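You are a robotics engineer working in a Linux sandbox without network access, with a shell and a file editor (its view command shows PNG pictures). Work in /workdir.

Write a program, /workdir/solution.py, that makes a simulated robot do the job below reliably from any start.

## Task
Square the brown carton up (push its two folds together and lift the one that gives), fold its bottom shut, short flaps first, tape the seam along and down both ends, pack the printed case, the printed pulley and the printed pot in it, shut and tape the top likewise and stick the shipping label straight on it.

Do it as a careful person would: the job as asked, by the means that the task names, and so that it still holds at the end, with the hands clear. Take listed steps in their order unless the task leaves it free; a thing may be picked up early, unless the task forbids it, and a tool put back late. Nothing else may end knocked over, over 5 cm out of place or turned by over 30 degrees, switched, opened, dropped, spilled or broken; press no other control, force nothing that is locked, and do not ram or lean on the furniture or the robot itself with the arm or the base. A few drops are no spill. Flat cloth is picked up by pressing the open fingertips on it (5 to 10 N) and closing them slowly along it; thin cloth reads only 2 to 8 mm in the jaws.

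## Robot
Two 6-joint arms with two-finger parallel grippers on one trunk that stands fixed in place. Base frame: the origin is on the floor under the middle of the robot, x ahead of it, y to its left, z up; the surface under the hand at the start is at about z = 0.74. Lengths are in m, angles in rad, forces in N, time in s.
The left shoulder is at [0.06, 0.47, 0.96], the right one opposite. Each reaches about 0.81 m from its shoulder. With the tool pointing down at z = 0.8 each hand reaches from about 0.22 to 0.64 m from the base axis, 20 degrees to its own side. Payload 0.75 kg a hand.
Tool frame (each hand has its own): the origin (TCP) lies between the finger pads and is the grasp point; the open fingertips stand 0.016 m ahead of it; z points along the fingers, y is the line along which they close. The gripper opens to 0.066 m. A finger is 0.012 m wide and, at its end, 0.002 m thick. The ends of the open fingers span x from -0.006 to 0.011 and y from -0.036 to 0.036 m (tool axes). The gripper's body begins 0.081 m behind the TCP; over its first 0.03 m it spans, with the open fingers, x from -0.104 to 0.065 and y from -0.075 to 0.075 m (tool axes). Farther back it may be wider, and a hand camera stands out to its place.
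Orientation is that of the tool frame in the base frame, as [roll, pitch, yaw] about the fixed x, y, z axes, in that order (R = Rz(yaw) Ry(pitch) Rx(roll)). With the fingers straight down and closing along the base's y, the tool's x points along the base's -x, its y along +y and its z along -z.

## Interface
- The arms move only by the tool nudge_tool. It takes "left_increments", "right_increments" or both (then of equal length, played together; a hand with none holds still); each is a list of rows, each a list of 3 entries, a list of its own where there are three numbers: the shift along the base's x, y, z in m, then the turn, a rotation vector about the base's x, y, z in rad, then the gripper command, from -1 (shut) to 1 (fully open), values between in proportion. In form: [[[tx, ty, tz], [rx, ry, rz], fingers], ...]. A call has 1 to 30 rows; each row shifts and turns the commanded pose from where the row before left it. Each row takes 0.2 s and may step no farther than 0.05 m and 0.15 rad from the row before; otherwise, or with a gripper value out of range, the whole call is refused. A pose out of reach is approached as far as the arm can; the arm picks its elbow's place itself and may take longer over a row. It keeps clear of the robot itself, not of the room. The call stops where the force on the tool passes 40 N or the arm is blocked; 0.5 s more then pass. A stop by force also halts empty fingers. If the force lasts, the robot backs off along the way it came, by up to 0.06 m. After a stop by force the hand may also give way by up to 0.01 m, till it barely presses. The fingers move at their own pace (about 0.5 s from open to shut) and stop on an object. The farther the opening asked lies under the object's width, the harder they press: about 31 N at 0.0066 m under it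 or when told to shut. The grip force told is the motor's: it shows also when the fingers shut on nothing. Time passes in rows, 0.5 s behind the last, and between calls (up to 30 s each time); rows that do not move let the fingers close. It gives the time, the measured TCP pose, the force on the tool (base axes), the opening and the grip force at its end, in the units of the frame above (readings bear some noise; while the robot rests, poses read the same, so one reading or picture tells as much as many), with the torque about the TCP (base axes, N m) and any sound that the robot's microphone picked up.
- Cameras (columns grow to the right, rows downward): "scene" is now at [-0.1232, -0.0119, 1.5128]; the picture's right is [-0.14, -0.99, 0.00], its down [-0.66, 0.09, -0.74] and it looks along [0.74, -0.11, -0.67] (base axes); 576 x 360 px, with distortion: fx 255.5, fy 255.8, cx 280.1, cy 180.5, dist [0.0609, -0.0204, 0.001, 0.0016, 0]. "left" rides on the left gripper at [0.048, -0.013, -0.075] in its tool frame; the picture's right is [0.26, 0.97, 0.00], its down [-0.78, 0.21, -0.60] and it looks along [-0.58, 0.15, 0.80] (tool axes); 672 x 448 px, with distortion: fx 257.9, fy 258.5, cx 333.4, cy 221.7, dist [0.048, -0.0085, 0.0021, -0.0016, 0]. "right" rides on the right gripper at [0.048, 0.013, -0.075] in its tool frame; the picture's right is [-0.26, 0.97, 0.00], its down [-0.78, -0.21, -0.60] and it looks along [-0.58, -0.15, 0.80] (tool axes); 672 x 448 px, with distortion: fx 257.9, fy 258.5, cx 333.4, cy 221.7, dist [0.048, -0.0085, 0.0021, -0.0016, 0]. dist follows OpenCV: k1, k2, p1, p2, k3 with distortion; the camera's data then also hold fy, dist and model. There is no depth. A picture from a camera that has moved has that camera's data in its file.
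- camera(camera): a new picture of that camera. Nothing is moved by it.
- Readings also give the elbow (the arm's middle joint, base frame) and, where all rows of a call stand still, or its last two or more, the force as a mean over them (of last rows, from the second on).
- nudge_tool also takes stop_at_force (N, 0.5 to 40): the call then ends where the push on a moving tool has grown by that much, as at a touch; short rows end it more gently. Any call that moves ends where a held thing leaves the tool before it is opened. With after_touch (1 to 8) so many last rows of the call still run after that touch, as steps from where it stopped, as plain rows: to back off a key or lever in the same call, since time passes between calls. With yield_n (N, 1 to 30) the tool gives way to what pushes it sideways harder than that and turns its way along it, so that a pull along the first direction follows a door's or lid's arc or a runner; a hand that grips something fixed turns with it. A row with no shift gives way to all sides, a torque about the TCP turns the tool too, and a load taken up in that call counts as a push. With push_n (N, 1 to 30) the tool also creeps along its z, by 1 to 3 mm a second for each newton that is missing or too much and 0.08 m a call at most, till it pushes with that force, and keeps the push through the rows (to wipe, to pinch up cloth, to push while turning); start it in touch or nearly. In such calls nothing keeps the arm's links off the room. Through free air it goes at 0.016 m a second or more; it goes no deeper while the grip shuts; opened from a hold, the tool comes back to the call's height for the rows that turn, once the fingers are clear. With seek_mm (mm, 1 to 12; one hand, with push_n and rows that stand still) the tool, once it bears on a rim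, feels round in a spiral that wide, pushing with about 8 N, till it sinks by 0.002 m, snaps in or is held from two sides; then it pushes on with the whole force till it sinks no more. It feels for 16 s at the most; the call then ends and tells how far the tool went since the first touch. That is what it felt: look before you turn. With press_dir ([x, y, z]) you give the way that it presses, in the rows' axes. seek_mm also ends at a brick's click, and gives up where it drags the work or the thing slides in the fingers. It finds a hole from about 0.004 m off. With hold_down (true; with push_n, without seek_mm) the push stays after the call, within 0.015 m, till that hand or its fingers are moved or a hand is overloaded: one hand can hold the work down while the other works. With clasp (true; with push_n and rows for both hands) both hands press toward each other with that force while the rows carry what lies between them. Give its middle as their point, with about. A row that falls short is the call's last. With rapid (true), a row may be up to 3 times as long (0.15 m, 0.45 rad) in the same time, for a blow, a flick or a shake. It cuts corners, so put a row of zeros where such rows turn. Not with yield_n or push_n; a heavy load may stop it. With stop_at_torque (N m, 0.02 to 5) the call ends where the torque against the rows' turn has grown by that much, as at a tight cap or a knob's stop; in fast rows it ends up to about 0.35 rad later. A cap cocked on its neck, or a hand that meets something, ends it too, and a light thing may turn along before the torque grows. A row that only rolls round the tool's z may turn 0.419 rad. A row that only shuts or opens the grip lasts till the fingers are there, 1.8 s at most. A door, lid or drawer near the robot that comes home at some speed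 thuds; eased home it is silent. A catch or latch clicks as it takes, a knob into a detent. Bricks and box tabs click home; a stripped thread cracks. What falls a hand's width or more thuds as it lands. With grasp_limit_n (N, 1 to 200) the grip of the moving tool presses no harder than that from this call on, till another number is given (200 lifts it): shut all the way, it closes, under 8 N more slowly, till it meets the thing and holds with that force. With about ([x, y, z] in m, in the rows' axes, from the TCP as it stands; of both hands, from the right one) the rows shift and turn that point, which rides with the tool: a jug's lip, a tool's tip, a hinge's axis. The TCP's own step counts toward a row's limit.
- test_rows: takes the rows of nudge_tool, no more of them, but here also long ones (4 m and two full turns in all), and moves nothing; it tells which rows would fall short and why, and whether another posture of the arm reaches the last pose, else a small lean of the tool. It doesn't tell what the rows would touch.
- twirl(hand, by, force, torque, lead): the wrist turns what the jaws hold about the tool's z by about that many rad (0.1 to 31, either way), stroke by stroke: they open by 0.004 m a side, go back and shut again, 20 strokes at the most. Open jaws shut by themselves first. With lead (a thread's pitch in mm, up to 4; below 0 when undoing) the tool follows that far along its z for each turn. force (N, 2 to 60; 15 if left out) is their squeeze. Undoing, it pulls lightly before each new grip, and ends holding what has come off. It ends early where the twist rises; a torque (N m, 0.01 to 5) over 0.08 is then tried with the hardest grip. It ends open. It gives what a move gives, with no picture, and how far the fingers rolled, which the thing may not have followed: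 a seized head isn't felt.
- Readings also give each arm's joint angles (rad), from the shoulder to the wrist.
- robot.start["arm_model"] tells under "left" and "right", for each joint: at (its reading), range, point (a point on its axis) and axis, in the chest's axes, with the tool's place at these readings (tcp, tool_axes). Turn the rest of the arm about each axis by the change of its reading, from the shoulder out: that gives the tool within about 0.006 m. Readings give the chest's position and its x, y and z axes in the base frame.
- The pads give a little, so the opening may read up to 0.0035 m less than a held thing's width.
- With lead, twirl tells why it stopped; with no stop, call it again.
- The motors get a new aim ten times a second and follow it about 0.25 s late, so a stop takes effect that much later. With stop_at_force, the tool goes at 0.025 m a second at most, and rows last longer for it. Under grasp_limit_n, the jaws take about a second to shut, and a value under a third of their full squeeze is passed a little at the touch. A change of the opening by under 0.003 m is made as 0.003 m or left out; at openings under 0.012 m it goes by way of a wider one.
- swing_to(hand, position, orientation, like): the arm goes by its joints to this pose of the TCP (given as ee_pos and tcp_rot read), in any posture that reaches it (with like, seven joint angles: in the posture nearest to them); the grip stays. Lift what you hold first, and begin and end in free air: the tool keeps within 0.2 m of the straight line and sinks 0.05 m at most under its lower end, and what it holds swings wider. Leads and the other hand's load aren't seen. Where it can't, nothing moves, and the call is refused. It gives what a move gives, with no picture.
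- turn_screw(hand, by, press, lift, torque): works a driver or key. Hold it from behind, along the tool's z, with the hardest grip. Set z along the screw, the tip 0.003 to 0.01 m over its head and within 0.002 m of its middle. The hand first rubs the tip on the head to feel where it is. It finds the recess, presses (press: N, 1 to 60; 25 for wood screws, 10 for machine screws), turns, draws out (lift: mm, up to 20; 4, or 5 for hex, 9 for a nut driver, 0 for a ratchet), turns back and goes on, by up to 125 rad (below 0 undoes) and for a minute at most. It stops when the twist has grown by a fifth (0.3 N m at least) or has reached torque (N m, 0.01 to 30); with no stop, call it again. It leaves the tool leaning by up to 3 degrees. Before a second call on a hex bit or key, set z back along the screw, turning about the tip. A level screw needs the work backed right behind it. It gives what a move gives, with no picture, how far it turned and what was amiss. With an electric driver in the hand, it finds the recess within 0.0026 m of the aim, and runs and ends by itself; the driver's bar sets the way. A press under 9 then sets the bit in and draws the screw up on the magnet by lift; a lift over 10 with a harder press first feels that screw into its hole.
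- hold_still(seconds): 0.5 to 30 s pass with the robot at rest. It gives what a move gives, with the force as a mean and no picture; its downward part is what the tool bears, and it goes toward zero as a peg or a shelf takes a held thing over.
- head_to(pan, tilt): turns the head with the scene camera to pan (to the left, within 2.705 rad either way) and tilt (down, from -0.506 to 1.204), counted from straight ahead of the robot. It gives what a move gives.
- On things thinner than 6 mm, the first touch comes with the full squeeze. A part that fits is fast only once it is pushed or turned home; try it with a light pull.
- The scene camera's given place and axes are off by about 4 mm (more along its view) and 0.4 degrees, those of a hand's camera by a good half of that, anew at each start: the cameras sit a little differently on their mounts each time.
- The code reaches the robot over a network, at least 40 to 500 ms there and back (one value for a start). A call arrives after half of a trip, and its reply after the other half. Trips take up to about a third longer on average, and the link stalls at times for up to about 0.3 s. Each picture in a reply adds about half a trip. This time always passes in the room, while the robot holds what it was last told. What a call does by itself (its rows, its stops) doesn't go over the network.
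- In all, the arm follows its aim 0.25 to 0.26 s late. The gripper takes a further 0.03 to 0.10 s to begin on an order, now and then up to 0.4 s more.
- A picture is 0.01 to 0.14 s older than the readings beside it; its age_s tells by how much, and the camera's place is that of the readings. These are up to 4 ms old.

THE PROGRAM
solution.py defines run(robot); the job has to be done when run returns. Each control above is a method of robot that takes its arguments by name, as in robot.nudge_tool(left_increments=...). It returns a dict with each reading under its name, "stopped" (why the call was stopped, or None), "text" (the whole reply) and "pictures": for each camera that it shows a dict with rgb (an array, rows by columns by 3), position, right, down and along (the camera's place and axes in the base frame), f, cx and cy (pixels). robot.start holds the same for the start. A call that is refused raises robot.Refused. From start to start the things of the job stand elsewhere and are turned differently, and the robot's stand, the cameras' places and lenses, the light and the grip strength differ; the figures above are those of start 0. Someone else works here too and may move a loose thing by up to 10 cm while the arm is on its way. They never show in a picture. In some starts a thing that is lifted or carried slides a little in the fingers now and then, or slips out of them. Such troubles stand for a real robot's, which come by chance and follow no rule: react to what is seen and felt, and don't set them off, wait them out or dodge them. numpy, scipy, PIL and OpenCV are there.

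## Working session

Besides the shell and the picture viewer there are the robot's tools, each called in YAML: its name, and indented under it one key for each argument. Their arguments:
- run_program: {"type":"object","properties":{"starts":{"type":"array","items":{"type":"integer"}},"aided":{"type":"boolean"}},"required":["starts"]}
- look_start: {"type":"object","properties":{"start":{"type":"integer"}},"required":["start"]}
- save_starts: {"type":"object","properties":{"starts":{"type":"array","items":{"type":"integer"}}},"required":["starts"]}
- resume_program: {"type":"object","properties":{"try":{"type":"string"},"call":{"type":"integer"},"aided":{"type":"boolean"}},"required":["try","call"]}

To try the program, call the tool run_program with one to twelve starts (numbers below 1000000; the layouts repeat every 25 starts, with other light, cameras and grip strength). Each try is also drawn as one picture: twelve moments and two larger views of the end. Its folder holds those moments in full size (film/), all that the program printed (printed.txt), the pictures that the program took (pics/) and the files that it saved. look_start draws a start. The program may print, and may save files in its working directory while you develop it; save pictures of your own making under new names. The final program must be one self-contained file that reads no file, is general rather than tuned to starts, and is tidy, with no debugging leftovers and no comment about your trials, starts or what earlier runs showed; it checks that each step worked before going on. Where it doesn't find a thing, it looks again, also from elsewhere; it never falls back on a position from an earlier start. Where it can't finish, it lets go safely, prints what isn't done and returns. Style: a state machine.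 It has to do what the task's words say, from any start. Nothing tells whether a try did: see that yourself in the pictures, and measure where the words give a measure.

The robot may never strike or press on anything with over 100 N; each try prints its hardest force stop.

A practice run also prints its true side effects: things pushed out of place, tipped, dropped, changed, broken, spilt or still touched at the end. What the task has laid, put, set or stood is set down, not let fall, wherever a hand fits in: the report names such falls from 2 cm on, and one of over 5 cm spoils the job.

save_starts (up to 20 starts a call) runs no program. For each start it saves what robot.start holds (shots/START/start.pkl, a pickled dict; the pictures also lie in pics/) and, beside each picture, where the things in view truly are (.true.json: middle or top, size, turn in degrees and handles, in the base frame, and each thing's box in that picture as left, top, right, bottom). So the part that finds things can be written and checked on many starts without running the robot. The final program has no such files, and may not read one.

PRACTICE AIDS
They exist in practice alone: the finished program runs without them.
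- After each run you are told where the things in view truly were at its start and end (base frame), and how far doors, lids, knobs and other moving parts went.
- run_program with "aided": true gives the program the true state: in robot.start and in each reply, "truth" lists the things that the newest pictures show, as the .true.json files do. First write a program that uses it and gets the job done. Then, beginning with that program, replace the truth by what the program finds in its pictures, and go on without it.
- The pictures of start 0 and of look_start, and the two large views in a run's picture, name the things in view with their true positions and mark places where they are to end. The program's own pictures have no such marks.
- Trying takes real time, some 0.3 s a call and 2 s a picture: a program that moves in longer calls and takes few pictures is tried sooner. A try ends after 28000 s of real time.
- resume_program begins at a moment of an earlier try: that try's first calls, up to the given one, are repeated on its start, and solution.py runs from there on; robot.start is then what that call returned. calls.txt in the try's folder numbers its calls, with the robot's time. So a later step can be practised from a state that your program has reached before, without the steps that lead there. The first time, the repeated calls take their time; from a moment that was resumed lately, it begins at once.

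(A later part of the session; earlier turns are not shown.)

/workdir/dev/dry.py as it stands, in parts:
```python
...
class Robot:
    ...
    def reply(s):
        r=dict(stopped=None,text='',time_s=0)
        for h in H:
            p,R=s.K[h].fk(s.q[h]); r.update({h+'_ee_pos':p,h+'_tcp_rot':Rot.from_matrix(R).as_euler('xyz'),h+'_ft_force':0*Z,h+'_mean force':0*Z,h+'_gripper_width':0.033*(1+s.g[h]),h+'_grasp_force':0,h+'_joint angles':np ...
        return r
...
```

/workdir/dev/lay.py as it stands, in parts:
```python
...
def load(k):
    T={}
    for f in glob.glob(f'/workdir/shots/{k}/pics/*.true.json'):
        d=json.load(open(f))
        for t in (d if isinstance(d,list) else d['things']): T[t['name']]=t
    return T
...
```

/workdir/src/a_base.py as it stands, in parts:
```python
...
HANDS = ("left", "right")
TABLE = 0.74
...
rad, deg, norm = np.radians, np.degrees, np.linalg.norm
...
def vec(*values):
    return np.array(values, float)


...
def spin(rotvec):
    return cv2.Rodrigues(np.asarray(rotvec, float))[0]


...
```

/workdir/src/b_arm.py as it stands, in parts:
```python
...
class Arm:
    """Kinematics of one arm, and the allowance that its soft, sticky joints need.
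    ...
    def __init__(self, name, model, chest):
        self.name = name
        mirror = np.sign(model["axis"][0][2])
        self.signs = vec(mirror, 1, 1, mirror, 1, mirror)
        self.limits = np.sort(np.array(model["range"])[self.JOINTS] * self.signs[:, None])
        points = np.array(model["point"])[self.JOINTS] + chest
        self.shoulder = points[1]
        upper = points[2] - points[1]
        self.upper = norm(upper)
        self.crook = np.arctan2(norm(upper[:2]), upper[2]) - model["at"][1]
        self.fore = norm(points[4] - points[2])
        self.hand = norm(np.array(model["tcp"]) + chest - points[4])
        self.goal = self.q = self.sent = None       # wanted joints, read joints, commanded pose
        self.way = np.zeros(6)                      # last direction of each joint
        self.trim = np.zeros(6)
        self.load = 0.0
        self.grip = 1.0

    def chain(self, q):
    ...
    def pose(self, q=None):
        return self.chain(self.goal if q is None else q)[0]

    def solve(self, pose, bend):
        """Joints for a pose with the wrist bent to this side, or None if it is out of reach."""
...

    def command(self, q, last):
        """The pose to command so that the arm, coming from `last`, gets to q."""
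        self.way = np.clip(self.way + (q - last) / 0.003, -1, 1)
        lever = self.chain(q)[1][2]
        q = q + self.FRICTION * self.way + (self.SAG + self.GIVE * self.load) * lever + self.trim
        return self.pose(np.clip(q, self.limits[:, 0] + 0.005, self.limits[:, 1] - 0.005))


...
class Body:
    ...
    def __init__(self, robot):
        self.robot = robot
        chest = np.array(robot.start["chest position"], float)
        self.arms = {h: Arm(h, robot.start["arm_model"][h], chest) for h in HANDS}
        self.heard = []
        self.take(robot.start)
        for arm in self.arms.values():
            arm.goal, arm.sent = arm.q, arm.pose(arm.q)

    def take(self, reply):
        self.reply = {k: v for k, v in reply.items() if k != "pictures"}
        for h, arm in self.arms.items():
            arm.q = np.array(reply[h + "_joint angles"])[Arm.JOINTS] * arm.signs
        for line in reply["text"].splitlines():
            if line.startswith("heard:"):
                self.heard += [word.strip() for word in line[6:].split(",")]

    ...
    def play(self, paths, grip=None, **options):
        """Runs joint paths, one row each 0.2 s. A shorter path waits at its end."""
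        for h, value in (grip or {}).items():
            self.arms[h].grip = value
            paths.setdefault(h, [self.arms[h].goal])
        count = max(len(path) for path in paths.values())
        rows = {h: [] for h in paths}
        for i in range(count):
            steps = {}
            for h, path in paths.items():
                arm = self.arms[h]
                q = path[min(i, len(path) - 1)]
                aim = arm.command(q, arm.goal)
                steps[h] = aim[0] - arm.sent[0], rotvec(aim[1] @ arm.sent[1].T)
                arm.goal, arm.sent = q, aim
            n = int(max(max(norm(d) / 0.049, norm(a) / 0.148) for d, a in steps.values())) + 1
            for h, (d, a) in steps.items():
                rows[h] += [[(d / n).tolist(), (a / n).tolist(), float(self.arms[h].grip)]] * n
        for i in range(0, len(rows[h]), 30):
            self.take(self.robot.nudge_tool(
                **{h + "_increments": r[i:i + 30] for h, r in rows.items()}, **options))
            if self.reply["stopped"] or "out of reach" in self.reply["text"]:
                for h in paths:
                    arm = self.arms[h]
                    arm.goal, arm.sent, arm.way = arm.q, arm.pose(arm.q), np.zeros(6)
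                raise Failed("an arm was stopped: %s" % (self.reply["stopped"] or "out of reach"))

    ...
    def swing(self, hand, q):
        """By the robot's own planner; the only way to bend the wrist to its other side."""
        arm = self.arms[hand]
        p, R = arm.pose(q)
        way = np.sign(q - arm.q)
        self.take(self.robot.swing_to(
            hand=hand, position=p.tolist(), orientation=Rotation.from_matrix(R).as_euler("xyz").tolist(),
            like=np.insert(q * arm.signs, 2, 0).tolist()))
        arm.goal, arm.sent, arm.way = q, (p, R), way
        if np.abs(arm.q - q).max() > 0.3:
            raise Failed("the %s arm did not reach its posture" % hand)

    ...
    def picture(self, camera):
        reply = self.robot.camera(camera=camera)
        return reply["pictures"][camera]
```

```bash
cd /workdir; cat dev/an8.py; cat dev/st.py; cat dev/lay.py
```

```text
import pickle
exec(open('/workdir/src/a_base.py').read()); exec(open('/workdir/src/b_arm.py').read())
np.set_printoptions(precision=1,suppress=True,linewidth=200)
def sk(v): return np.array([[0,-v[2],v[1]],[v[2],0,-v[0]],[-v[1],v[0],0]])
for k in (1,2,3):
  for hi,rows in enumerate(pickle.load(open(f'/tmp/err{k}.pkl','rb'))):
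    Ms=[];ys=[]
    for q,dp,w,J,R,p in rows:
        cam=R@vec(0.048,0.013*(2*hi-1),-0.075)
        mount=np.block([[R,sk(cam)@R],[np.zeros((3,3)),R]])
        g=np.zeros((6,4)); g[:3,:2]=np.eye(3)[:,:2]; g[:3,2]=np.cross(Z,p-vec(0.5,0,0)); g[5,2]=1; g[:3,3]=p-vec(0.5,0,0.74)
        Ms.append(np.c_[J,J[:,1:5]*J[2,1:5],mount,g]); ys.append(np.r_[dp,w])
    W=np.tile(1/vec(.001,.001,.001,.003,.003,.003),len(rows)); M=np.vstack(Ms); y=np.concatenate(ys)
    s=np.r_[[0.03]*6,[0.05]*4,[0.002]*3,[0.004]*3,0.01,0.01,0.02,0.02]
    x=np.linalg.solve((M.T*W**2)@M+np.diag(1/s**2),(M.T*W**2)@y); r=(y-M@x).reshape(-1,6)
    print(k,hi,'off',deg(x[:6]),'flex deg/m',deg(x[6:10]),'mount',x[10:13]*1e3,deg(x[13:16]),'gauge',x[16:]*1e3,'res',r[:,:3].std(0)*1e3,deg(r[:,3:].std(0)))
exec(open('/workdir/dev/xlib.py').read())
TIP=A(0.004,0,0.016)
def cframe(b):
    """true carton frame: centre of the tube, columns u v w; theta"""
    S={k:b.T[k] for k in b.seen if k in b.T}
    th=b.T['left wall']['now'] if 'left wall' in S else 180-b.T['back wall']['now'] if 'back wall' in S else b.T['right wall']['now'] if 'right wall' in S else 90
    e=A(np.cos(rad(th)),0,np.sin(rad(th))); P=[];Q=[];D=[];E=[]
    M={'front':(-0.075*e,0.0505,-X),'back':(0.075*e,0.0505,X),'left':(-0.11*X,0.0465,e),'right':(0.11*X,0.0465,-e)}
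    for s_,(p,hv,ax) in M.items():
        for n,sg in (('bottom',-1),('top',1)):
            t=S.get(f'{s_} {n} flap')
            if t: P.append(p+sg*hv*Y); Q.append(t['pivot']); D.append(-sg*ax); E.append(t['axis'])
    if len(P)<2: print('  !! no frame'); return b.v['cf']
    for n in ('left wall','back wall'):
        if n in S: D.append(-Y); E.append(S[n]['axis'])
    P,Q,D,E=map(np.array,(P,Q,D,E))
    R=Rot.align_vectors(np.vstack([Q-Q.mean(0),0.05*E]),np.vstack([P-P.mean(0),0.05*D]))[0].as_matrix()
    b.v['cf']=(Q.mean(0)-R@P.mean(0),R,th); return b.v['cf']
def show(b,tag=''):
    c,R,th=cframe(b)
    fl=' '.join(n[0].upper()+':'+'/'.join((f"{b.T[k]['now']:.0f}" if k in b.seen else '?') for k in [f'{s} {n} flap' for s in('left','right','front','back')]) for n in('bottom','top'))
    F=' '.join(str(np.round(b.r[h+'_ft_force']).astype(int)) for h in H if h+'_ft_force' in b.r)
    print(f" #{b.n} {tag} th={th:.0f} c={c.round(3)} u={R[:,0].round(2)} v={R[:,1].round(2)} {fl} {F}")
def hand(tip,R,pt=TIP): return (np.array(tip)-R@pt,R)
def sync(b,*hs):
    for h in hs or H: b.cmd[h]=(b.pose(h)[0],b.cmd[h][1])
    b.save()
def fork(d,t,side):
    z=d*np.sin(t)-Z*np.cos(t); return frame(z,x=side)
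def clasp_pose(c,Rc,s,psi,beta,at=(0,0),gap=0.0,half=0.034):
    """s=-1 left wall. Fingertip line at angle psi in the (v,w) plane; beta tilts about that line."""
    u,v,w=Rc.T; n=-s*u; y=np.cos(psi)*v+np.sin(psi)*w; m=np.cross(u,y)
    z=n*np.cos(beta)-m*np.sin(beta); R=frame(z,x=-m)
    lead=A(0.004-0.005*np.sign(beta)*min(1,abs(beta)/0.2),0,0.016)
    return hand(c+s*(0.1135+gap)*u+at[0]*v+at[1]*w,R,lead)
def wr(b,h): 
    q=b.q(h); return f"{h[0]}q{q.round(1)}"
FL=np.diag([-1.,-1,1])
def flip(P):
    p,R=P; return (p+R@A(0.008,0,0),R@FL)
def margin(K,Q):
    return min((Q-K.lim[:,0]).min(),(K.lim[:,1]-Q).min(),Q[:,2].min()-0.55,np.abs(Q[:,4]).min())
def dense(path):
    out=[path[0]]
    for (p,R),(p1,R1) in zip(path,path[1:]):
        a=rv(R1@R.T); n=int(max(np.linalg.norm(p1-p)/0.05,np.linalg.norm(a)/0.2))+1
        out+=[(p+(p1-p)*i/n,Rot.from_rotvec(a*i/n).as_matrix()@R) for i in range(1,n+1)]
    return out
def pick(b,h,path,verbose=True):
    K=b.K[h]; best=None; q0=b.q(h); path=dense(path)
    for q in iks(K,*path[0]):
        e,Q=track(K,path,q); m=margin(K,Q) if e<1e-3 else -1-e
        sc=min(m,0.3)*20-np.abs(q-q0)[3:].sum()*0.3-(q[4]*q0[4]<0)
        if best is None or sc>best[0]: best=(sc,q,m,Q[-1])
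    if best is None: print('  !! no IK',h,path[0][0]); return None
    if verbose or best[2]<0.1: print(f'  pick {h} m={best[2]:.2f} q={best[1].round(1)}->{best[3].round(1)}')
    return best[1]
def enter(b,g=None,quiet=True,**paths):
    W={}; Qs={}
    for h,path in paths.items():
        Qs[h]=q=pick(b,h,path,False); W[h]=b.route(h,*path[0],q)
    n=max(len(w) for w in W.values())
    for h in W: W[h]=W[h]+[W[h][-1]]*(n-len(W[h]))
    b.move(**W,g=g,quiet=quiet,check=False)
    for h in W:
        if Qs[h] is not None and np.abs(b.q(h)-Qs[h]).max()>0.25: print('  !! posture',h,b.q(h).round(2),Qs[h].round(2))
CREASE=[(-0.035,0.06),(0.0,0.055),(0.03,0.042),(0.04,0.012),(0.034,-0.03)]
def crease(c,Rc,s,e,Rt,dw=0.0,pts=CREASE):
    """inner fingertip over the short flap of side s at end e"""
    u,v,w=Rc.T; inner=A(0.004,-s*np.sign(Rt[:,1]@u)*0.034,0.016)
    return [hand(c+s*(0.11-d)*u+e*(0.0465+h)*v+dw*w,Rt,inner) for d,h in pts]
def bias(b,h,pose,n=1):
    b.move(**{h:pose},quiet=True)
    d=pose[0]-b.pose(h)[0]; b.move(**{h:(pose[0]+d,pose[1])},quiet=True); return d
def sh(P,d): return [(p+d,R) for p,R in P]

def pick(b,h,path,verbose=True):
    K=b.K[h]; best=None; q0=b.q(h); path=dense(path)
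    for q in iks(K,*path[0]):
        e,Q=track(K,path,q); m=margin(K,Q) if e<1e-3 else -1-e
        sc=min(m,0.3)*20-np.abs(q-q0)[3:].sum()*0.15-(q[4]*q0[4]<0)
        if best is None or sc>best[0]: best=(sc,q,m,Q[-1])
    if best is None: raise SystemExit(f'no IK {h} {path[0][0]}')
    if verbose or best[2]<0.1: print(f'  pick {h} m={best[2]:.2f} q={best[1].round(1)}->{best[3].round(1)}')
    return best[1]
def enter(b,g=None,quiet=True,**paths):
    W={}; Qs={}
    for h,path in paths.items():
        Qs[h]=q=pick(b,h,path,False)
        if q[4]*b.q(h)[4]<0: b.swing(h,*path[0],q); W[h]=[path[0]]
        else: W[h]=b.route(h,*path[0],q)
    n=max(len(w) for w in W.values())
    for h in W: W[h]=W[h]+[W[h][-1]]*(n-len(W[h]))
    b.move(**W,g=g,quiet=quiet,check=False)
    for h in W:
        if np.abs(b.q(h)-Qs[h]).max()>0.35: print('  !! posture',h,b.q(h).round(2),Qs[h].round(2)); raise Abort
class Abort(Exception): pass
def carry(b,c,d,a,n,F=5):
    r=rows(d,n,b.g['right'],a); ab=c-b.pose('right')[0]
    x=b.raw(left_increments=r,right_increments=r,push_n=F,clasp=True,about=[float(t) for t in ab])
    Ra=Rot.from_rotvec(a).as_matrix()
    for h in H: b.cmd[h]=(b.pose(h)[0],Ra@b.cmd[h][1])
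    b.save()
    for l in x['text'].split('\n'):
        if l and not l.startswith(('left_','right_','time_s','chest','head pan','left joints','right joints','stopped in','stops so far')): print('  >>',l)
def flat(R):
    u=unit(R[:,0]*A(1,1,0)); v=R[:,1]
    v=np.sign(v[2])*Z if abs(v[2])>0.7 else np.sign(v@np.cross(Z,u))*np.cross(Z,u)
    return np.column_stack([u,v,np.cross(u,v)])
S={'left':-1,'right':1}
def kpinch(c,Rc,s,az=rad(45),uu=0.065,depth=0.022,e=-1,ws=1,back=0.0,cam=1):
    u,v,w=Rc.T; z=-e*v*np.cos(az)-s*u*np.sin(az); x=cam*(s*u*np.cos(az)-e*v*np.sin(az))
    R=frame(z,x=x)
    return hand(c+s*uu*u+e*(0.126-depth)*v+ws*0.0768*w-back*z,R,A(0.004,0,0.008))
GRIP=A(-0.06,-0.016,0)
def gunpose(roller,t,lean,tilt=rad(41),side=0.0):
    """tool pose with the roller's centre at a point, the handle leaning ahead by lean"""
    G=rot(t,side)@gunframe(t,-Z,-lean)
    return (roller+G@(GRIP-ROLLER),G@tool_in_gun(tilt))
def best(b,h,path):
    K=b.K[h]; path=dense(path); o=[]
    for q in iks(K,*path[0]):
        e,Q=track(K,path,q)
        if e<1e-3: o.append((float(round(margin(K,Q),2)),q.round(1),Q[-1].round(1)))
    return max(o,key=lambda x:x[0]) if o else None
def lying(yaw): u=A(np.cos(yaw),np.sin(yaw),0); return np.column_stack([u,np.cross(Z,u),Z])
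def yawof(R): return np.arctan2(R[1,0],R[0,0])
def tipup(c,R,c1,yaw1,k,z):
    f=min(k,90)/90; p=c+(c1-c)*f; p[2]=z
    return p,Rz((yaw1-yawof(R))*f)@rot(R[:,0],-rad(k))@R
TIPUP=((0,0.8185),(0,0.87),(30,0.92),(60,0.92),(92,0.90),(92,0.86))
def standing(yaw,e=-1):
    """e=-1: bottom up"""
    u=A(np.cos(yaw),np.sin(yaw),0); return np.column_stack([u,e*Z,np.cross(u,e*Z)])
CR=[(-0.03,0.062),(0.0,0.06),(0.026,0.048),(0.04,0.025),(0.042,0.0),(0.035,-0.03)]
def crease2(top,u,s,out,lean,cam,pts=CR):
    """top: middle of the short hinges' plane. lean toward n=Z x u (positive) ; cam: side of the camera along n"""
    n=np.cross(Z,u); z=unit(-Z-s*u*np.tan(out)-n*np.tan(lean)); y=np.cross(z,n); R=frame(z,y=y*np.sign(np.cross(y,z)@n*cam))
    inner=A(0.004,-s*np.sign(R[:,1]@u)*0.034,0.016)
    return [hand(top+s*(0.11-d)*u+h*Z,R,inner) for d,h in pts]
def expect(b,*a,**k): pass
DRY=False
def gframe(b):
    G=b.T['red tape gun']; c=A(*G['centre']); d=A(*G['handles'][0])-c
    R0=b.pose('right')[1]@tool_in_gun(rad(41)).T
    R1=Rot.align_vectors([unit(d),0.01*R0[:,2]],[unit([-0.094,-0.016,0]),0.01*Z])[0].as_matrix()
    C=[rot(d,a)@R1 for a in rad(np.arange(-40,40,0.5))]
    k=np.argmin([abs(deg(np.arccos(R[2,2]))-G['tilt'])+0.03*abs(i*0.5-40) for i,R in enumerate(C)])
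    return c,C[k]
def gshow(b,tag=''):
    if DRY: print(' #',b.n,tag); return
    c,Rc,th=cframe(b); o=f' #{b.n} {tag}'
    if 'red tape gun' in b.seen:
        g,G=gframe(b); t=-unit(Rc[:,0]*A(1,1,0))*b.v.get('dir',1); n=np.cross(Z,t); top=c+0.054*Z
        r=g+G@ROLLER-top; p,R=b.pose('right'); gi=G.T@R[:,2]
        o+=f" roller t,n,z={(1e3*A(r@t,r@n,r[2])).round(0)} lean={deg(np.arctan2(-G[:,0]@t,-G[2,0])):.0f} side={deg(np.arcsin(G[2,2])):.0f} yaw={deg(np.arcsin(G[:,2]@t)):.0f} tilt={deg(np.arctan2(gi[0],-gi[2])):.0f} grip={(1e3*G.T@(p-g)).round(0)}"
    fl='/'.join((f"{b.T[k]['now']:.0f}" if k in b.seen else '?') for k in [f"{s} {b.v.get('end','bottom')} flap" for s in('left','right','front','back')])
    F=' '.join(str(np.round(b.r[h+'_ft_force']).astype(int)) for h in H if h+'_ft_force' in b.r)
    print(o,f'c={c.round(3)} y={deg(yawof(Rc)):.0f} {fl} {F}',[b.T[k] for k in b.seen if 'tape' in k and 'gun' not in k] or '')
    if 'red tape gun' in b.seen: return A(r@t,r@n,r[2])
LONG=[(-0.025,0.062),(0.0,0.06),(0.025,0.052),(0.043,0.035),(0.052,0.015),(0.053,-0.004)]
def gunpose(roller,t,lean,tilt=rad(90),side=0.0,grip=-0.094,fl=False):
    G=rot(t,side)@gunframe(t,-Z,-lean); R=G@tool_in_gun(tilt)
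    return (roller+G@(A(grip,-0.016,0)-ROLLER),R@FL if fl else R)
def az(a): return A(np.cos(a),np.sin(a),0)
def gframe(b):
    G=b.T['red tape gun']; c=A(*G['centre']); d=A(*G['handles'][0])-c
    Rt=b.pose('right')[1]@(FL if b.v.get('fl') else np.eye(3)); gy=Rt[:,1]
    R1=Rot.align_vectors([unit(d),0.01*gy],[unit([-0.094,-0.016,0]),0.01*Y])[0].as_matrix()
    C=[rot(d,a)@R1 for a in rad(np.arange(-20,20,0.5))]
    k=np.argmin([abs(deg(np.arccos(R[2,2]))-G['tilt'])+0.03*abs(i*0.5-20) for i,R in enumerate(C)])
    return c,C[k]
def gunpick(b,tau=40):
    G=b.T['red tape gun']; a=rad(G['yaw']); d=az(a); p=A(*G['handles'][0])+0.035*d; p[2]=0.766
    q1=np.arctan2(p[1]+0.47,p[0]-0.06); a=min(a,q1-rad(8)); d=az(a); Rg=T(-d,0); b.v['fl']=True; b.v['gun0']=(p,a)
    q=b.K['right'].ik(p+0.12*Z,Rg,A(q1,0.2,1.6,0,1.4,-2.9))[0]
    b.move(right=b.route('right',p+0.12*Z,Rg,q),g={'right':1},quiet=True)
    dr=bias(b,'right',(p+0.045*Z,Rg)); b.move(right=(p+dr,Rg),v=0.012); b.move(g={'right':-1})
    P=[(p+0.2*np.sin(rad(f))*Z-0.0005*f*d,rot(np.cross(Z,d),rad(max(0,f-tau)))@Rg) for f in (10,25,tau,50,60,70)]
    b.move(right=P,v=0.012,quiet=True); b.move(right=(P[-1][0]+0.1*Z,None),v=0.02,quiet=True)
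def turn_to(b,h,pose,a):
    """reach the pose by a turn of about a round the vertical"""
    p0,R0=b.cmd[h]; p1,R1=pose; e=rv(Rz(-a)@R1@R0.T); n=12
    return [(p0+(p1-p0)*(i/n)**2,Rz(a*i/n)@Rot.from_rotvec(e*i/n).as_matrix()@R0) for i in range(1,n+1)]
def gcal(b,cam='scene',tag='',extra=()):
    b.snap(*extra,cam); o=gshow(b,tag)
    if DRY:
        if 'GT' in b.v: return
    g,G=gframe(b); p,R=b.cmd['right']; b.v['GT']=(R.T@(g+G@ROLLER-p),R.T@G); b.save(); return o
def seam(b):
    c,R,th=b.v['cf']; u=flat(R)[:,0]; t=-u*b.v.get('dir',1); return c*A(1,1,0)+0.92*Z,t,np.cross(Z,t)
def GP(b,x,z,lean,nn=0,side=0):
    top,t,n=seam(b); G=rot(t,rad(side))@gunframe(t,-Z,-rad(lean)); R=G@b.v['GT'][1].T
    return (top+x*t+z*Z+nn*n-R@b.v['GT'][0],R)
import json,glob,numpy as np,cv2
def load(k):
    T={}
    for f in glob.glob(f'/workdir/shots/{k}/pics/*.true.json'):
        d=json.load(open(f))
        for t in (d if isinstance(d,list) else d['things']): T[t['name']]=t
    return T
if __name__=='__main__':
    S=300; W=np.full((5*225,5*400,3),255,np.uint8)
    for k in range(25):
        T=load(k); ox,oy=(k%5)*400+200,(k//5)*225+270
        def px(p): return (int(ox-p[1]*S),int(oy-p[0]*S))
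        def box(c,s,yaw,col):
            a=np.radians(yaw); u=np.array([np.cos(a),np.sin(a)]); v=np.array([-u[1],u[0]])
            P=[np.array(c[:2])+i*u*s[0]/2+j*v*s[1]/2 for i,j in((1,1),(1,-1),(-1,-1),(-1,1))]
            cv2.polylines(W,[np.array([px(p) for p in P])],True,col,1); return u
        cv2.line(W,px((0.175,0.6)),px((0.175,-0.6)),(0,0,0)); cv2.line(W,px((0.175,0)),px((0.85,0)),(220,220,220))
        for x in (0.3,0.5,0.7): cv2.line(W,px((x,0.6)),px((x,-0.6)),(220,220,220))
        cv2.putText(W,str(k),(ox-190,oy-240),0,0.6,(0,0,0))
        for n,t in T.items():
            if n=='brown carton':
                u=box(t['centre'],t['size'],t['yaw'],(0,100,160)); box(np.array(t['centre'][:2])+0.075*u,(0.37,0.252),t['yaw'],(0,100,160))
            elif 'carton' not in n and 'size' in t and 'centre' in t:
                box(t['centre'],t['size'],t['yaw'],(0,0,255) if 'gun' in n else (255,0,0))
        print(k,[n for n in T if 'carton' not in n and 'printed' not in n and n not in('parts board','shipping label','label feeder')],end=';')
    cv2.imwrite('/tmp/a.png',W)
```

```bash
cd /workdir; ls runs/059_start4; cat dev/an6.py dev/an7.py; cat dev/mont.py; cat dev/vis0.py
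```

```text
004_s.pkl
004_s.png
006_l.pkl
006_l.png
007_r.pkl
007_r.png
009_l.pkl
009_l.png
010_r.pkl
010_r.png
012_l.pkl
012_l.png
013_r.pkl
013_r.png
015_l.pkl
015_l.png
016_r.pkl
016_r.png
018_l.pkl
018_l.png
019_r.pkl
019_r.png
021_l.pkl
021_l.png
022_r.pkl
022_r.png
calls.txt
film
film.png
pics
printed.txt
solution.py
import glob,pickle,sys,time
exec(open('/workdir/src/a_base.py').read()); exec(open('/workdir/src/b_arm.py').read())
np.set_printoptions(precision=2,suppress=True,linewidth=200)
L=sum((pickle.load(open(f'/workdir/runs/058_start{k}/sysid.pkl','rb')) for k in (1,2,3)),[])
for j in range(6):
    e=np.array([l['goal'][j]-l['q'][j] for l in L]); M=np.array([[l['way'][j],l['J'][2,j],1] for l in L])
    c=np.linalg.lstsq(M,e,rcond=1e-6)[0]; print(j,c*1e3,(e-M@c).std()*1e3,e.std()*1e3)
class Cam:
    def __init__(s,p):
        s.p=np.array(p['position'],float); s.R=Rotation.from_matrix(np.column_stack([p['right'],p['down'],p['along']])).as_matrix()
        s.K=np.array([[p['f'],0,p['cx']],[0,p['fy'],p['cy']],[0,0,1.]]); s.img=cv2.undistort(p['rgb'],s.K,np.array(p['dist']))
    def ray(s,uv): return np.c_[(uv-s.K[:2,2])/[s.K[0,0],s.K[1,1]],np.ones(len(uv))]
    def proj(s,P):
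        c=(P-s.p)@s.R; return c[...,:2]/np.maximum(c[...,2:],1e-3)*[s.K[0,0],s.K[1,1]]+s.K[:2,2]
res=0.001; xs=np.arange(0.85,0.2,-res); ys=np.arange(0.65,-0.65,-res); G=np.stack(np.broadcast_arrays(xs[:,None],ys[None,:],0.74),-1)
sift=cv2.SIFT_create(3000,contrastThreshold=0.01)
for k in (1,2,3):
    D=[]
    for f in sorted(glob.glob(f'/workdir/runs/058_start{k}/*_[lrs].pkl')):
        d=pickle.load(open(f,'rb')); c=Cam(d['pic']); uv=c.proj(G).astype(np.float32); o=cv2.remap(c.img,uv[...,0],uv[...,1],cv2.INTER_CUBIC)
        g=cv2.cvtColor(o,cv2.COLOR_RGB2GRAY); m=(g>70)&(norm(G-c.p,axis=2)<(0.55 if f[-5]!='s' else 2)); m=cv2.erode(m.astype(np.uint8),np.ones((13,13)))
        kp,de=sift.detectAndCompute(g,m); pt=np.array([p.pt for p in kp]); P=np.c_[0.85-pt[:,1]*res,0.65-pt[:,0]*res,np.full(len(pt),0.74)]
        D.append(dict(f=f,h=f[-5],p=c.p,R=c.R,P=P,ray=c.ray(c.proj(P)),de=de,r=d['r'],ang=np.array([p.angle for p in kp])))
    M=[]; bf=cv2.BFMatcher()
    for i,j in itertools.combinations(range(len(D)),2):
        a,b=D[i],D[j]; near=((np.abs(a['P'][:,None,0]-b['P'][None,:,0])<0.07)&(np.abs(a['P'][:,None,1]-b['P'][None,:,1])<0.07)).astype(np.uint8)
        if near.sum()<2000: continue
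        m=[x[0] for x in bf.knnMatch(a['de'],b['de'],2,mask=near) if len(x)==2 and x[0].distance<0.7*x[1].distance]
        if len(m)<25: continue
        ia=np.array([x.queryIdx for x in m]); ib=np.array([x.trainIdx for x in m])
        Hm,ok=cv2.findHomography(a['P'][ia,:2],b['P'][ib,:2],cv2.RANSAC,0.001)
        if ok is None or ok.sum()<20: continue
        ok=np.flatnonzero(ok); ok=ok[np.linspace(0,len(ok)-1,min(len(ok),40)).astype(int)]; M.append((i,j,ia[ok],ib[ok]))
    print(k,len(D),len(M),sum(m[0]==0 for m in M)); pickle.dump((D,M),open(f'/tmp/ba{k}.pkl','wb'))
import glob,pickle,sys,time
exec(open('/workdir/src/a_base.py').read()); exec(open('/workdir/src/b_arm.py').read())
from scipy.sparse import lil_matrix
np.set_printoptions(precision=1,suppress=True,linewidth=200)
for k in (1,2,3):
    D,M=pickle.load(open(f'/tmp/ba{k}.pkl','rb')); n=len(D)
    I=np.concatenate([[m[0]]*len(m[2]) for m in M]); J=np.concatenate([[m[1]]*len(m[2]) for m in M])
    ra=np.vstack([D[m[0]]['ray'][m[2]] for m in M]); rb=np.vstack([D[m[1]]['ray'][m[3]] for m in M])
    P0=np.array([d['p'] for d in D]); R0=np.array([d['R'] for d in D])
    def hit(p,R,r): d=np.einsum('nij,nj->ni',R,r); return (p+d*((0.74-p[:,2])/d[:,2])[:,None])[:,:2]
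    def f(x):
        x=x.reshape(n,6); p=P0+x[:,:3]; R=Rotation.from_rotvec(x[:,3:]).as_matrix()@R0
        e=(hit(p[I],R[I],ra)-hit(p[J],R[J],rb))/0.001*((P0[I,2]+P0[J,2]-1.48)/(p[I,2]+p[J,2]-1.48))[:,None]
        return np.r_[e.ravel(),(x/[.01,.01,.01,.1,.1,.1]).ravel()]
    x=np.zeros(n*6); N=len(I)
    for it in range(8):
        r=f(x); Jm=np.array([(f(x+1e-6*e)-r)/1e-6 for e in np.eye(n*6)]).T
        w=np.r_[np.repeat(1/(1+(norm(r[:2*N].reshape(-1,2),axis=1)/(20 if it<2 else 1.5))**2),2),np.ones(n*6)]
        x-=np.linalg.solve((Jm.T*w)@Jm,(Jm.T*w)@r)
    r=f(x)[:2*N].reshape(-1,2); x=x.reshape(n,6); print(k,'res mm',np.median(norm(r,axis=1)).round(2))
    out=[]
    model=pickle.load(open(f'/workdir/shots/{k}/start.pkl','rb'))['arm_model']
    for h in HANDS:
        arm=Arm(h,model[h],vec(0,0,0.96)); rows=[]
        for i,d in enumerate(D):
            if d['h']!=h[0] or (I==i).sum()+(J==i).sum()<100: continue
            q=np.array(d['r'][h+'_joint angles'])[Arm.JOINTS]*arm.signs; (p,R),Jq=arm.chain(q)
            dp=x[i,:3]+np.cross(x[i,3:],p-d['p']); rows.append((q,dp,x[i,3:],Jq,R,p))
            if k==2: print(h[0],q,'dTCP',dp*1e3,'rot tool',deg(R.T@x[i,3:]),'dq',deg(np.linalg.solve(Jq,np.r_[dp,x[i,3:]])))
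        dp=np.array([r[1] for r in rows]); print(' ',h,len(rows),'TCP err mean',dp.mean(0)*1e3,'sd',dp.std(0)*1e3,'rot rms',deg(np.sqrt(np.mean([r[2]@r[2] for r in rows]))).round(1)); out.append(rows)
    pickle.dump(out,open(f'/tmp/err{k}.pkl','wb'))
#!/usr/bin/env python3
"""mont.py out cols scale rot files..."""
import sys
from PIL import Image, ImageDraw
out,cols,scale,rot=sys.argv[1],int(sys.argv[2]),float(sys.argv[3]),sys.argv[4]
ims=[]
for f in sys.argv[5:]:
    im=Image.open(f).convert('RGB')
    if rot=='r' or (rot=='a' and im.size==(672,448)): im=im.rotate(180)
    im=im.resize((int(im.width*scale),int(im.height*scale)),Image.LANCZOS)
    ImageDraw.Draw(im).text((3,3),f.split('/')[-1],fill=(255,255,0))
    ims.append(im)
w=max(i.width for i in ims); h=max(i.height for i in ims)
rows=(len(ims)+cols-1)//cols
W=Image.new('RGB',(w*cols,h*rows))
for k,i in enumerate(ims): W.paste(i,(w*(k%cols),h*(k//cols)))
W.save(out)
import cv2
class Cam:
    def __init__(s,p):
        s.rgb=p['rgb']; s.p=np.array(p['position'],float)
        s.R=Rot.from_matrix(np.column_stack([p['right'],p['down'],p['along']])).as_matrix()
        s.Kmat=np.array([[p['f'],0,p['cx']],[0,p.get('fy',p['f']),p['cy']],[0,0,1.]]); s.dist=np.array(p.get('dist',np.zeros(5)),float)
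        s.h,s.w=s.rgb.shape[:2]
        s.img=cv2.undistort(s.rgb,s.Kmat,s.dist)
    def proj(s,P,R=None,p=None):
        c=(np.asarray(P)-(s.p if p is None else p))@(s.R if R is None else R)
        return c[...,:2]/np.maximum(c[...,2:],1e-3)*[s.Kmat[0,0],s.Kmat[1,1]]+s.Kmat[:2,2]
    def ray(s,uv):
        d=(np.asarray(uv,float)-s.Kmat[:2,2])/[s.Kmat[0,0],s.Kmat[1,1]]
        return np.concatenate([d,np.ones(d.shape[:-1]+(1,))],-1)@s.R.T
    def onz(s,uv,z):
        d=s.ray(uv); return s.p+d*((z-s.p[2])/d[...,2:])
def ortho(cam,z,x0=0.2,x1=0.8,y0=-0.6,y1=0.6,res=0.001):
    xs=np.arange(x1,x0,-res); ys=np.arange(y1,y0,-res)
    P=np.stack(np.broadcast_arrays(xs[:,None],ys[None,:],z),-1)
    uv=cam.proj(P).astype(np.float32)
    return cv2.remap(cam.img,uv[...,0],uv[...,1],cv2.INTER_CUBIC)
```

```bash
cd /workdir; python3 dev/mont.py /tmp/a.png 4 0.6 n runs/059_start8/*_[slr].png
```

```text
(no output)
```

View /tmp/a.png

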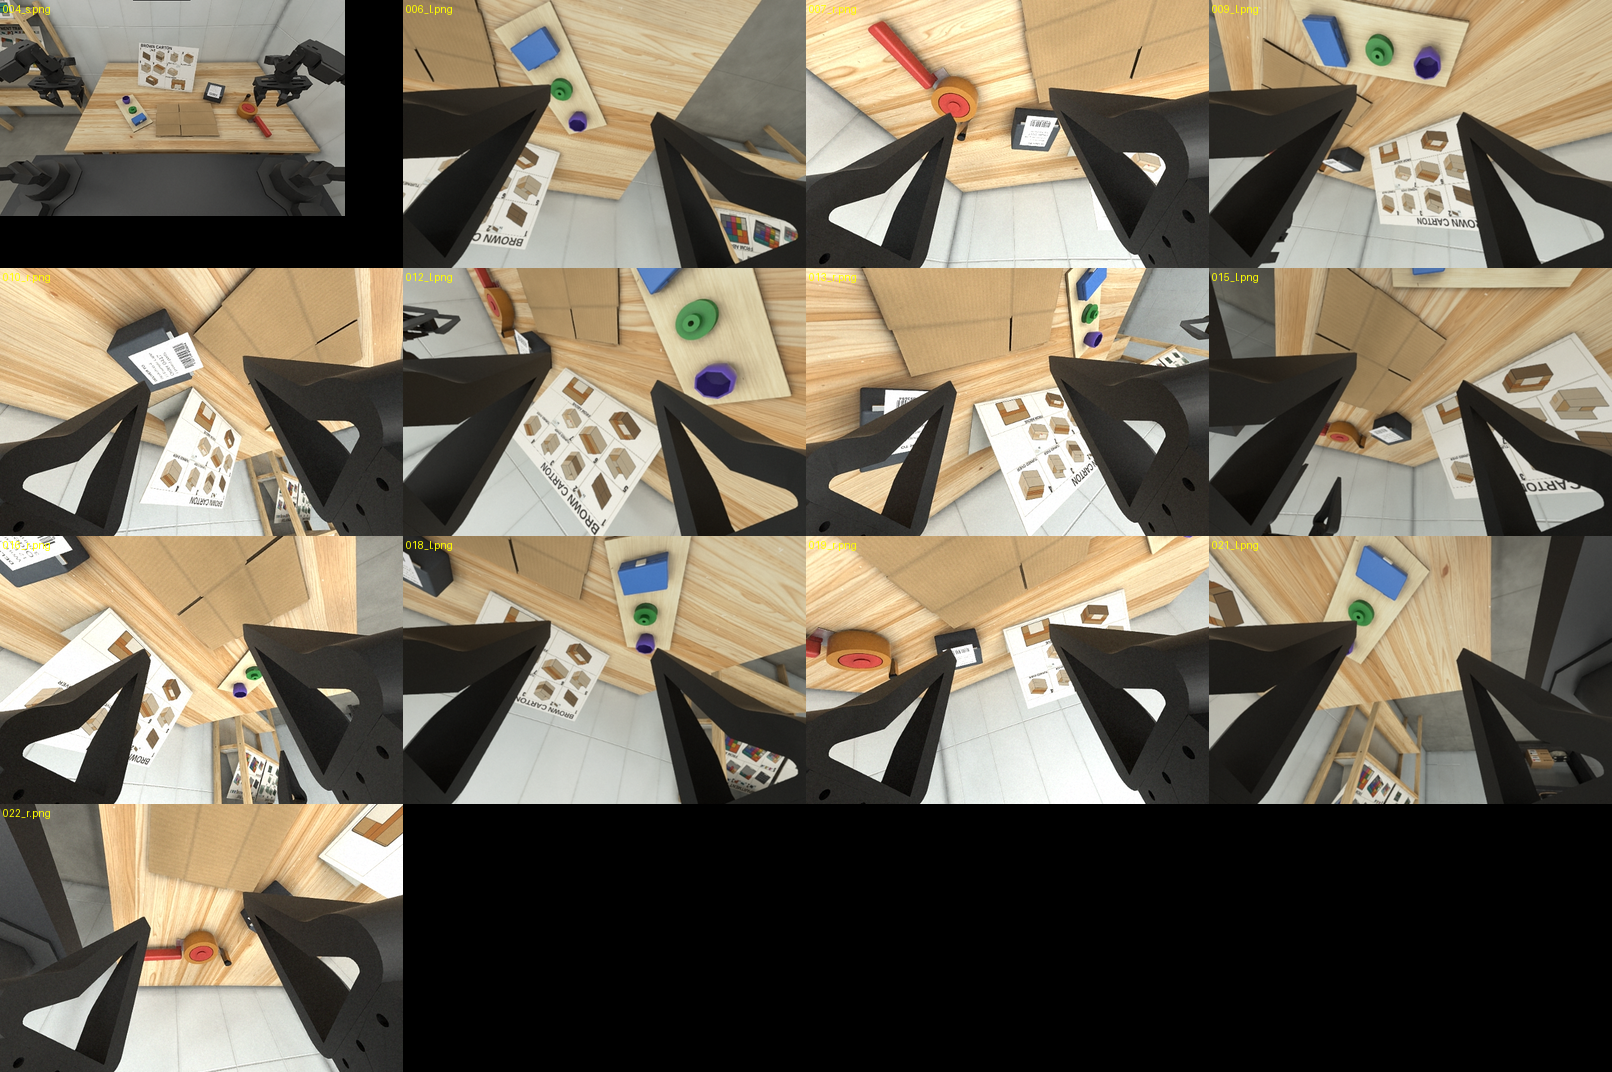

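```bash
cd /workdir; python3 - <<'E'
import re
s=open('src/b_arm.py').read()
s=s.replace("""        self.trim = np.zeros(6)
""","""        self.trim = np.zeros(6)
        self.offset = np.zeros(6)                   # true joints less read joints
        self.mount = np.zeros(6)                    # shift and turn of the hand's camera
""")
s=s.replace("# wanted joints, read joints, commanded pose","# wanted joints, reached joints, commanded pose")
s=s.replace("""* lever + self.trim
        return self.pose(np.clip(q, self.limits""","""* lever + self.trim
        return self.pose(np.clip(q - self.offset, self.limits""")
s=s.replace("""[Arm.JOINTS] * arm.signs
        for line""","""[Arm.JOINTS] * arm.signs + arm.offset
        for line""")
s=s.replace("arm.goal, arm.sent, arm.way = arm.q, arm.pose(arm.q), np.zeros(6)","arm.goal, arm.sent, arm.way = arm.q, arm.pose(arm.q - arm.offset), np.zeros(6)")
s=s.replace("""        p, R = arm.pose(q)
        way = np.sign""","""        p, R = arm.pose(q - arm.offset)
        way = np.sign""")
s=s.replace("""        reply = self.robot.camera(camera=camera)
        return reply["pictures"][camera]
""","""        view = View(self.robot.camera(camera=camera)["pictures"][camera])
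        if camera in HANDS:
            arm = self.arms[camera]
            view.joints = arm.q - arm.offset
            view.p, view.R = arm.camera(view, arm.offset, arm.mount)
        elif self.head is not None:
            view.p, view.R = self.head
        return view
""")
s=s.replace("""        self.heard = []
""","""        self.heard = []
        self.head = None                            # corrected pose of the head's camera
""")
s=s.replace('''    def command(self, q, last):''','''    def camera(self, view, offset, mount):
        """Where the hand's camera was for a picture, given the errors of the joints and its mount."""
        (p0, R0), (p, R) = self.pose(view.joints), self.pose(view.joints + offset)
        return (p + R @ (R0.T @ (view.given[0] - p0) + mount[:3]),
                R @ spin(mount[3:]) @ R0.T @ view.given[1])

    def command(self, q, last):''')
open('src/b_arm.py','w').write(s)
E
cat > src/c_view.py <<'E'


# ---------------------------------------------------------------- cameras

class View:
    """An undistorted picture and the pose of its camera."""

    def __init__(self, picture):
        self.p = np.array(picture["position"], float)
        self.R = Rotation.from_matrix(
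            np.column_stack([picture["right"], picture["down"], picture["along"]])).as_matrix()
        self.given = self.p, self.R
        self.focal = vec(picture["f"], picture.get("fy", picture["f"]))
        self.centre = vec(picture["cx"], picture["cy"])
        K = np.eye(3)
        K[:2, :2], K[:2, 2] = np.diag(self.focal), self.centre
        self.rgb = cv2.undistort(np.ascontiguousarray(picture["rgb"]), K,
                                 np.array(picture.get("dist", np.zeros(5)), float))
        self.joints = None

    def project(self, points):
        local = (points - self.p) @ self.R
        return local[..., :2] / np.maximum(local[..., 2:], 1e-3) * self.focal + self.centre

    def rays(self, pixels):
        flat = (np.asarray(pixels, float) - self.centre) / self.focal
        return np.concatenate([flat, np.ones(flat.shape[:-1] + (1,))], -1) @ self.R.T

    def on_plane(self, pixels, point, normal=Z):
        rays = self.rays(pixels)
        return self.p + rays * ((point - self.p) @ normal / (rays @ normal))[..., None]

    def sample(self, points, image=None):
        """The picture's values at a 2-d array of points; zero outside it."""
        pixels = self.project(points).astype(np.float32)
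        return cv2.remap(self.rgb if image is None else image, pixels, None, cv2.INTER_LINEAR)


def grid(origin, first, second, sizes, step):
    """Points on a plane; the array's rows run along the first axis."""
    a, b = (np.arange(-size / 2, size / 2, step) for size in sizes)
    return origin + a[:, None, None] * first + b[None, :, None] * second


def grain_marks(view):
    """Marks in the table's grain: their places as seen from this view, and what they look like."""
    points = grid(vec(0.52, 0, TABLE), X, Y, (0.66, 1.4), 0.001)
    grey = cv2.cvtColor(view.sample(points), cv2.COLOR_RGB2GRAY)
    usable = (grey > 70) & (norm(points - view.p, axis=2) < 0.6)
    keys, looks = cv2.SIFT_create(1500, contrastThreshold=0.01).detectAndCompute(
        grey, cv2.erode(usable.astype(np.uint8), np.ones((13, 13))))
    pixels = np.array([key.pt[::-1] for key in keys]).reshape(-1, 2)
    return points[0, 0] + 0.001 * np.pad(pixels, ((0, 0), (0, 1))), looks


def shared_marks(a, b):
    """Places of the marks that two views have in common, as each of them sees them."""
    near = (np.abs(a[0][:, None, 0] - b[0][:, 0]) < 0.07) & (np.abs(a[0][:, None, 1] - b[0][:, 1]) < 0.07)
    if near.sum() < 1000:
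        return None
    pairs = [(m[0].queryIdx, m[0].trainIdx)
             for m in cv2.BFMatcher().knnMatch(a[1], b[1], 2, mask=near.astype(np.uint8))
             if len(m) == 2 and m[0].distance < 0.75 * m[1].distance]
    if len(pairs) < 15:
        return None
    first, second = (marks[0][list(index)] for marks, index in zip((a, b), zip(*pairs)))
    good = cv2.findHomography(first[:, :2], second[:, :2], cv2.RANSAC, 0.001)[1]
    if good is None or good.sum() < 12:
        return None
    good = np.flatnonzero(good)
    good = good[np.linspace(0, len(good) - 1, min(len(good), 40)).astype(int)]
    return first[good], second[good]


def calibrate(arms, views):
    """Finds the errors of joints and camera mounts that make all views of the table agree.

    views is a list of (hand, View). Returns the numbers of agreeing marks for the two hands.
    """
    marks = [grain_marks(view) for _, view in views]
    index, rays = [], []
    for i, j in itertools.combinations(range(len(views)), 2):
        shared = shared_marks(marks[i], marks[j])
        if shared:
            index += [(i, j)] * len(shared[0])
            rays.append(np.stack([(points - views[k][1].p) @ views[k][1].R
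                                  for k, points in zip((i, j), shared)], 1))
    if not rays:
        return [0, 0]
    index, rays = np.array(index), np.vstack(rays)
    spread = np.tile([0.003] * 3 + [0.04] * 3 + [0.0025] * 3 + [0.005] * 3, 2)
    heights = np.array([view.p[2] for _, view in views])[index].sum(1) - 2 * TABLE

    def errors(x):
        x = dict(zip(HANDS, (x * spread).reshape(2, 12)))
        p, R = map(np.array, zip(*(arms[h].camera(view, x[h][:6], x[h][6:]) for h, view in views)))
        p, d = p[index], np.einsum("nkij,nkj->nki", R[index], rays)
        hits = p[..., :2] + d[..., :2] * (TABLE - p[..., 2:]) / d[..., 2:]
        return (hits[:, 0] - hits[:, 1]) * (heights / (p[..., 2].sum(1) - 2 * TABLE))[:, None]

    x = np.zeros(24)
    for tolerance in (0.03, 0.01, 0.004, 0.002, 0.002, 0.002):
        e = errors(x)
        J = np.array([(errors(x + 1e-4 * dx) - e).ravel() / 1e-4 for dx in np.eye(24)])
        weight = np.repeat(1 / (1 + (norm(e, axis=1) / tolerance) ** 2), 2) / 0.004 ** 2
        x -= np.linalg.solve((J * weight) @ J.T + np.eye(24), (J * weight) @ e.ravel() + x)
    for h, found in zip(HANDS, (x * spread).reshape(2, 12)):
        arm = arms[h]
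        arm.goal, arm.q = arm.goal + found[:6] - arm.offset, arm.q + found[:6] - arm.offset
        arm.offset, arm.mount = found[:6], found[6:]
    for h, view in views:
        view.p, view.R = arms[h].camera(view, arms[h].offset, arms[h].mount)
    agreeing = index[norm(errors(x), axis=1) < 0.003]
    return [sum(views[i][0] == h for i in agreeing.ravel()) for h in HANDS]
E
cat > dev/off.py <<'E'
import glob,pickle,sys,time,os
for f in sorted(glob.glob('/workdir/src/*.py')): exec(compile(open(f).read(),f,'exec'))
np.set_printoptions(precision=2,suppress=True,linewidth=200)
def mm(v): return (1e3*np.asarray(v)).round(1)
MODEL=pickle.load(open('/workdir/shots/0/start.pkl','rb'))['arm_model']
def mkarms():
    A={h:Arm(h,MODEL[h],vec(0,0,0.96)) for h in HANDS}
    for a in A.values(): a.goal=a.q=np.zeros(6)
    return A
def loadview(f,arms=None):
    d=pickle.load(open(f,'rb')); v=View(d['pic']); v.T=d['T']; v.truth={t['name'].replace('brown carton ',''):t for t in d['truth'] or []}; v.file=f; v.reply=d['r']
    h={'l':'left','r':'right','s':'scene'}[f[-5]]
    if h!='scene':
        a=(arms or mkarms())[h]; v.joints=np.array(d['r'][h+'_joint angles'])[Arm.JOINTS]*a.signs
    if 'pose' in d: v.p,v.R=d['pose']
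    return h,v
def hsv(v): return cv2.cvtColor(v.rgb,cv2.COLOR_RGB2HSV)
E
cat > /tmp/t1.py <<'E'
exec(open('/workdir/dev/off.py').read())
for d in sys.argv[1:]:
    arms=mkarms(); V=[loadview(f,arms) for f in sorted(glob.glob(d+'/*_[lr].pkl'))][:12]
    t=time.time(); n=calibrate(arms,V); print(d,n,round(time.time()-t,1))
    for h in HANDS: print('  ',h,deg(arms[h].offset),mm(arms[h].mount[:3]),deg(arms[h].mount[3:]))
    o=[]
    for h,v in V:
        H=hsv(v); m=((H[...,0]>50)&(H[...,0]<85)&(H[...,1]>90)&(H[...,2]>30)).astype(np.uint8)
        t=v.truth.get('printed pulley')
        if not t: continue
        n,lab,st,c=cv2.connectedComponentsWithStats(m); px=v.project(np.array(t['centre']))
        if n<2: continue
        k=1+np.argmin(norm(c[1:]-px,axis=1)+1e3*(st[1:,4]<100))
        if st[k,1]<3: continue
        o.append(h[0]+str(mm(v.on_plane(c[k],vec(0,0,0.759))-t['centre'])[:2]))
    print('  ',' '.join(o))
E
OMP_NUM_THREADS=1 python3 /tmp/t1.py runs/059_start*
```

```text
runs/059_start13 [328, 72] 4.5
   left [-0.11  0.05  0.13  3.63 -0.14 -2.39] [-1.8 -0.3 -0.4] [ 0.   -0.39 -0.03]
   right [ 0.2  -0.06 -0.06 -1.15 -1.5   1.59] [-2.2  0.1  0. ] [-0.16 -0.14  0.01]
   l[2.6 6. ] l[1.5 9.6] l[14.2  8.6] r[11.9  7.2] r[24.2 12.8] l[1.4 6.8] l[3.1 6. ]
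runs/059_start4 [252, 360] 4.7
   left [ 0.13 -0.17 -0.2  -2.04  0.15  2.  ] [-0.6  0.6  1.7] [-0.07 -0.08  0.03]
   right [ 0.31  0.   -0.05 -2.81 -0.56 -0.32] [ 0.7  3.2 -0.6] [-0.19 -0.08 -0.04]
   l[ 831.3 1259.4] l[ 0.4 -8.4] r[29.2 -3.6] l[ 1.7 -5.7] r[ 9.5 -4.1] l[ 2.6 -7.8] r[ 8. -9.] l[  2.2 -11.1] r[11.1 -7.8] l[  3.3 -10.5]
runs/059_start6 [248, 216] 4.6
   left [ 0.1  -0.01 -0.02 -3.29  2.24  0.28] [ 0.4 -1.3 -0.1] [0.12 0.18 0.02]
   right [-0.03  0.12  0.1   2.28 -1.46 -1.86] [ 1.1  2.6 -1.4] [-0.1   0.11 -0.05]
   l[-8.  -8.3] r[ -767.  -3486.9] r[-5.5  0.9] r[10.7 -2.7] l[-9.7 -9.6] l[-7.8 -9.2]
runs/059_start8 [479, 131] 5.0
   left [ 0.03 -0.13 -0.23 -1.22 -0.16  1.92] [-1.8 -0.1  4.7] [ 0.11 -0.03  0.03]
   right [ 0.31  0.1   0.08 -3.26 -0.54  2.64] [ 0.8  3.  -0.3] [-0.33 -0.22  0.01]
   l[ 2.7 -6.5] l[ 1.6 -4.1] l[ 1.2 -3.8] r[9.7 7. ] r[ 8.9 -1.8] l[ 1.1 -6.5] l[ 2.9 -6.7]
```

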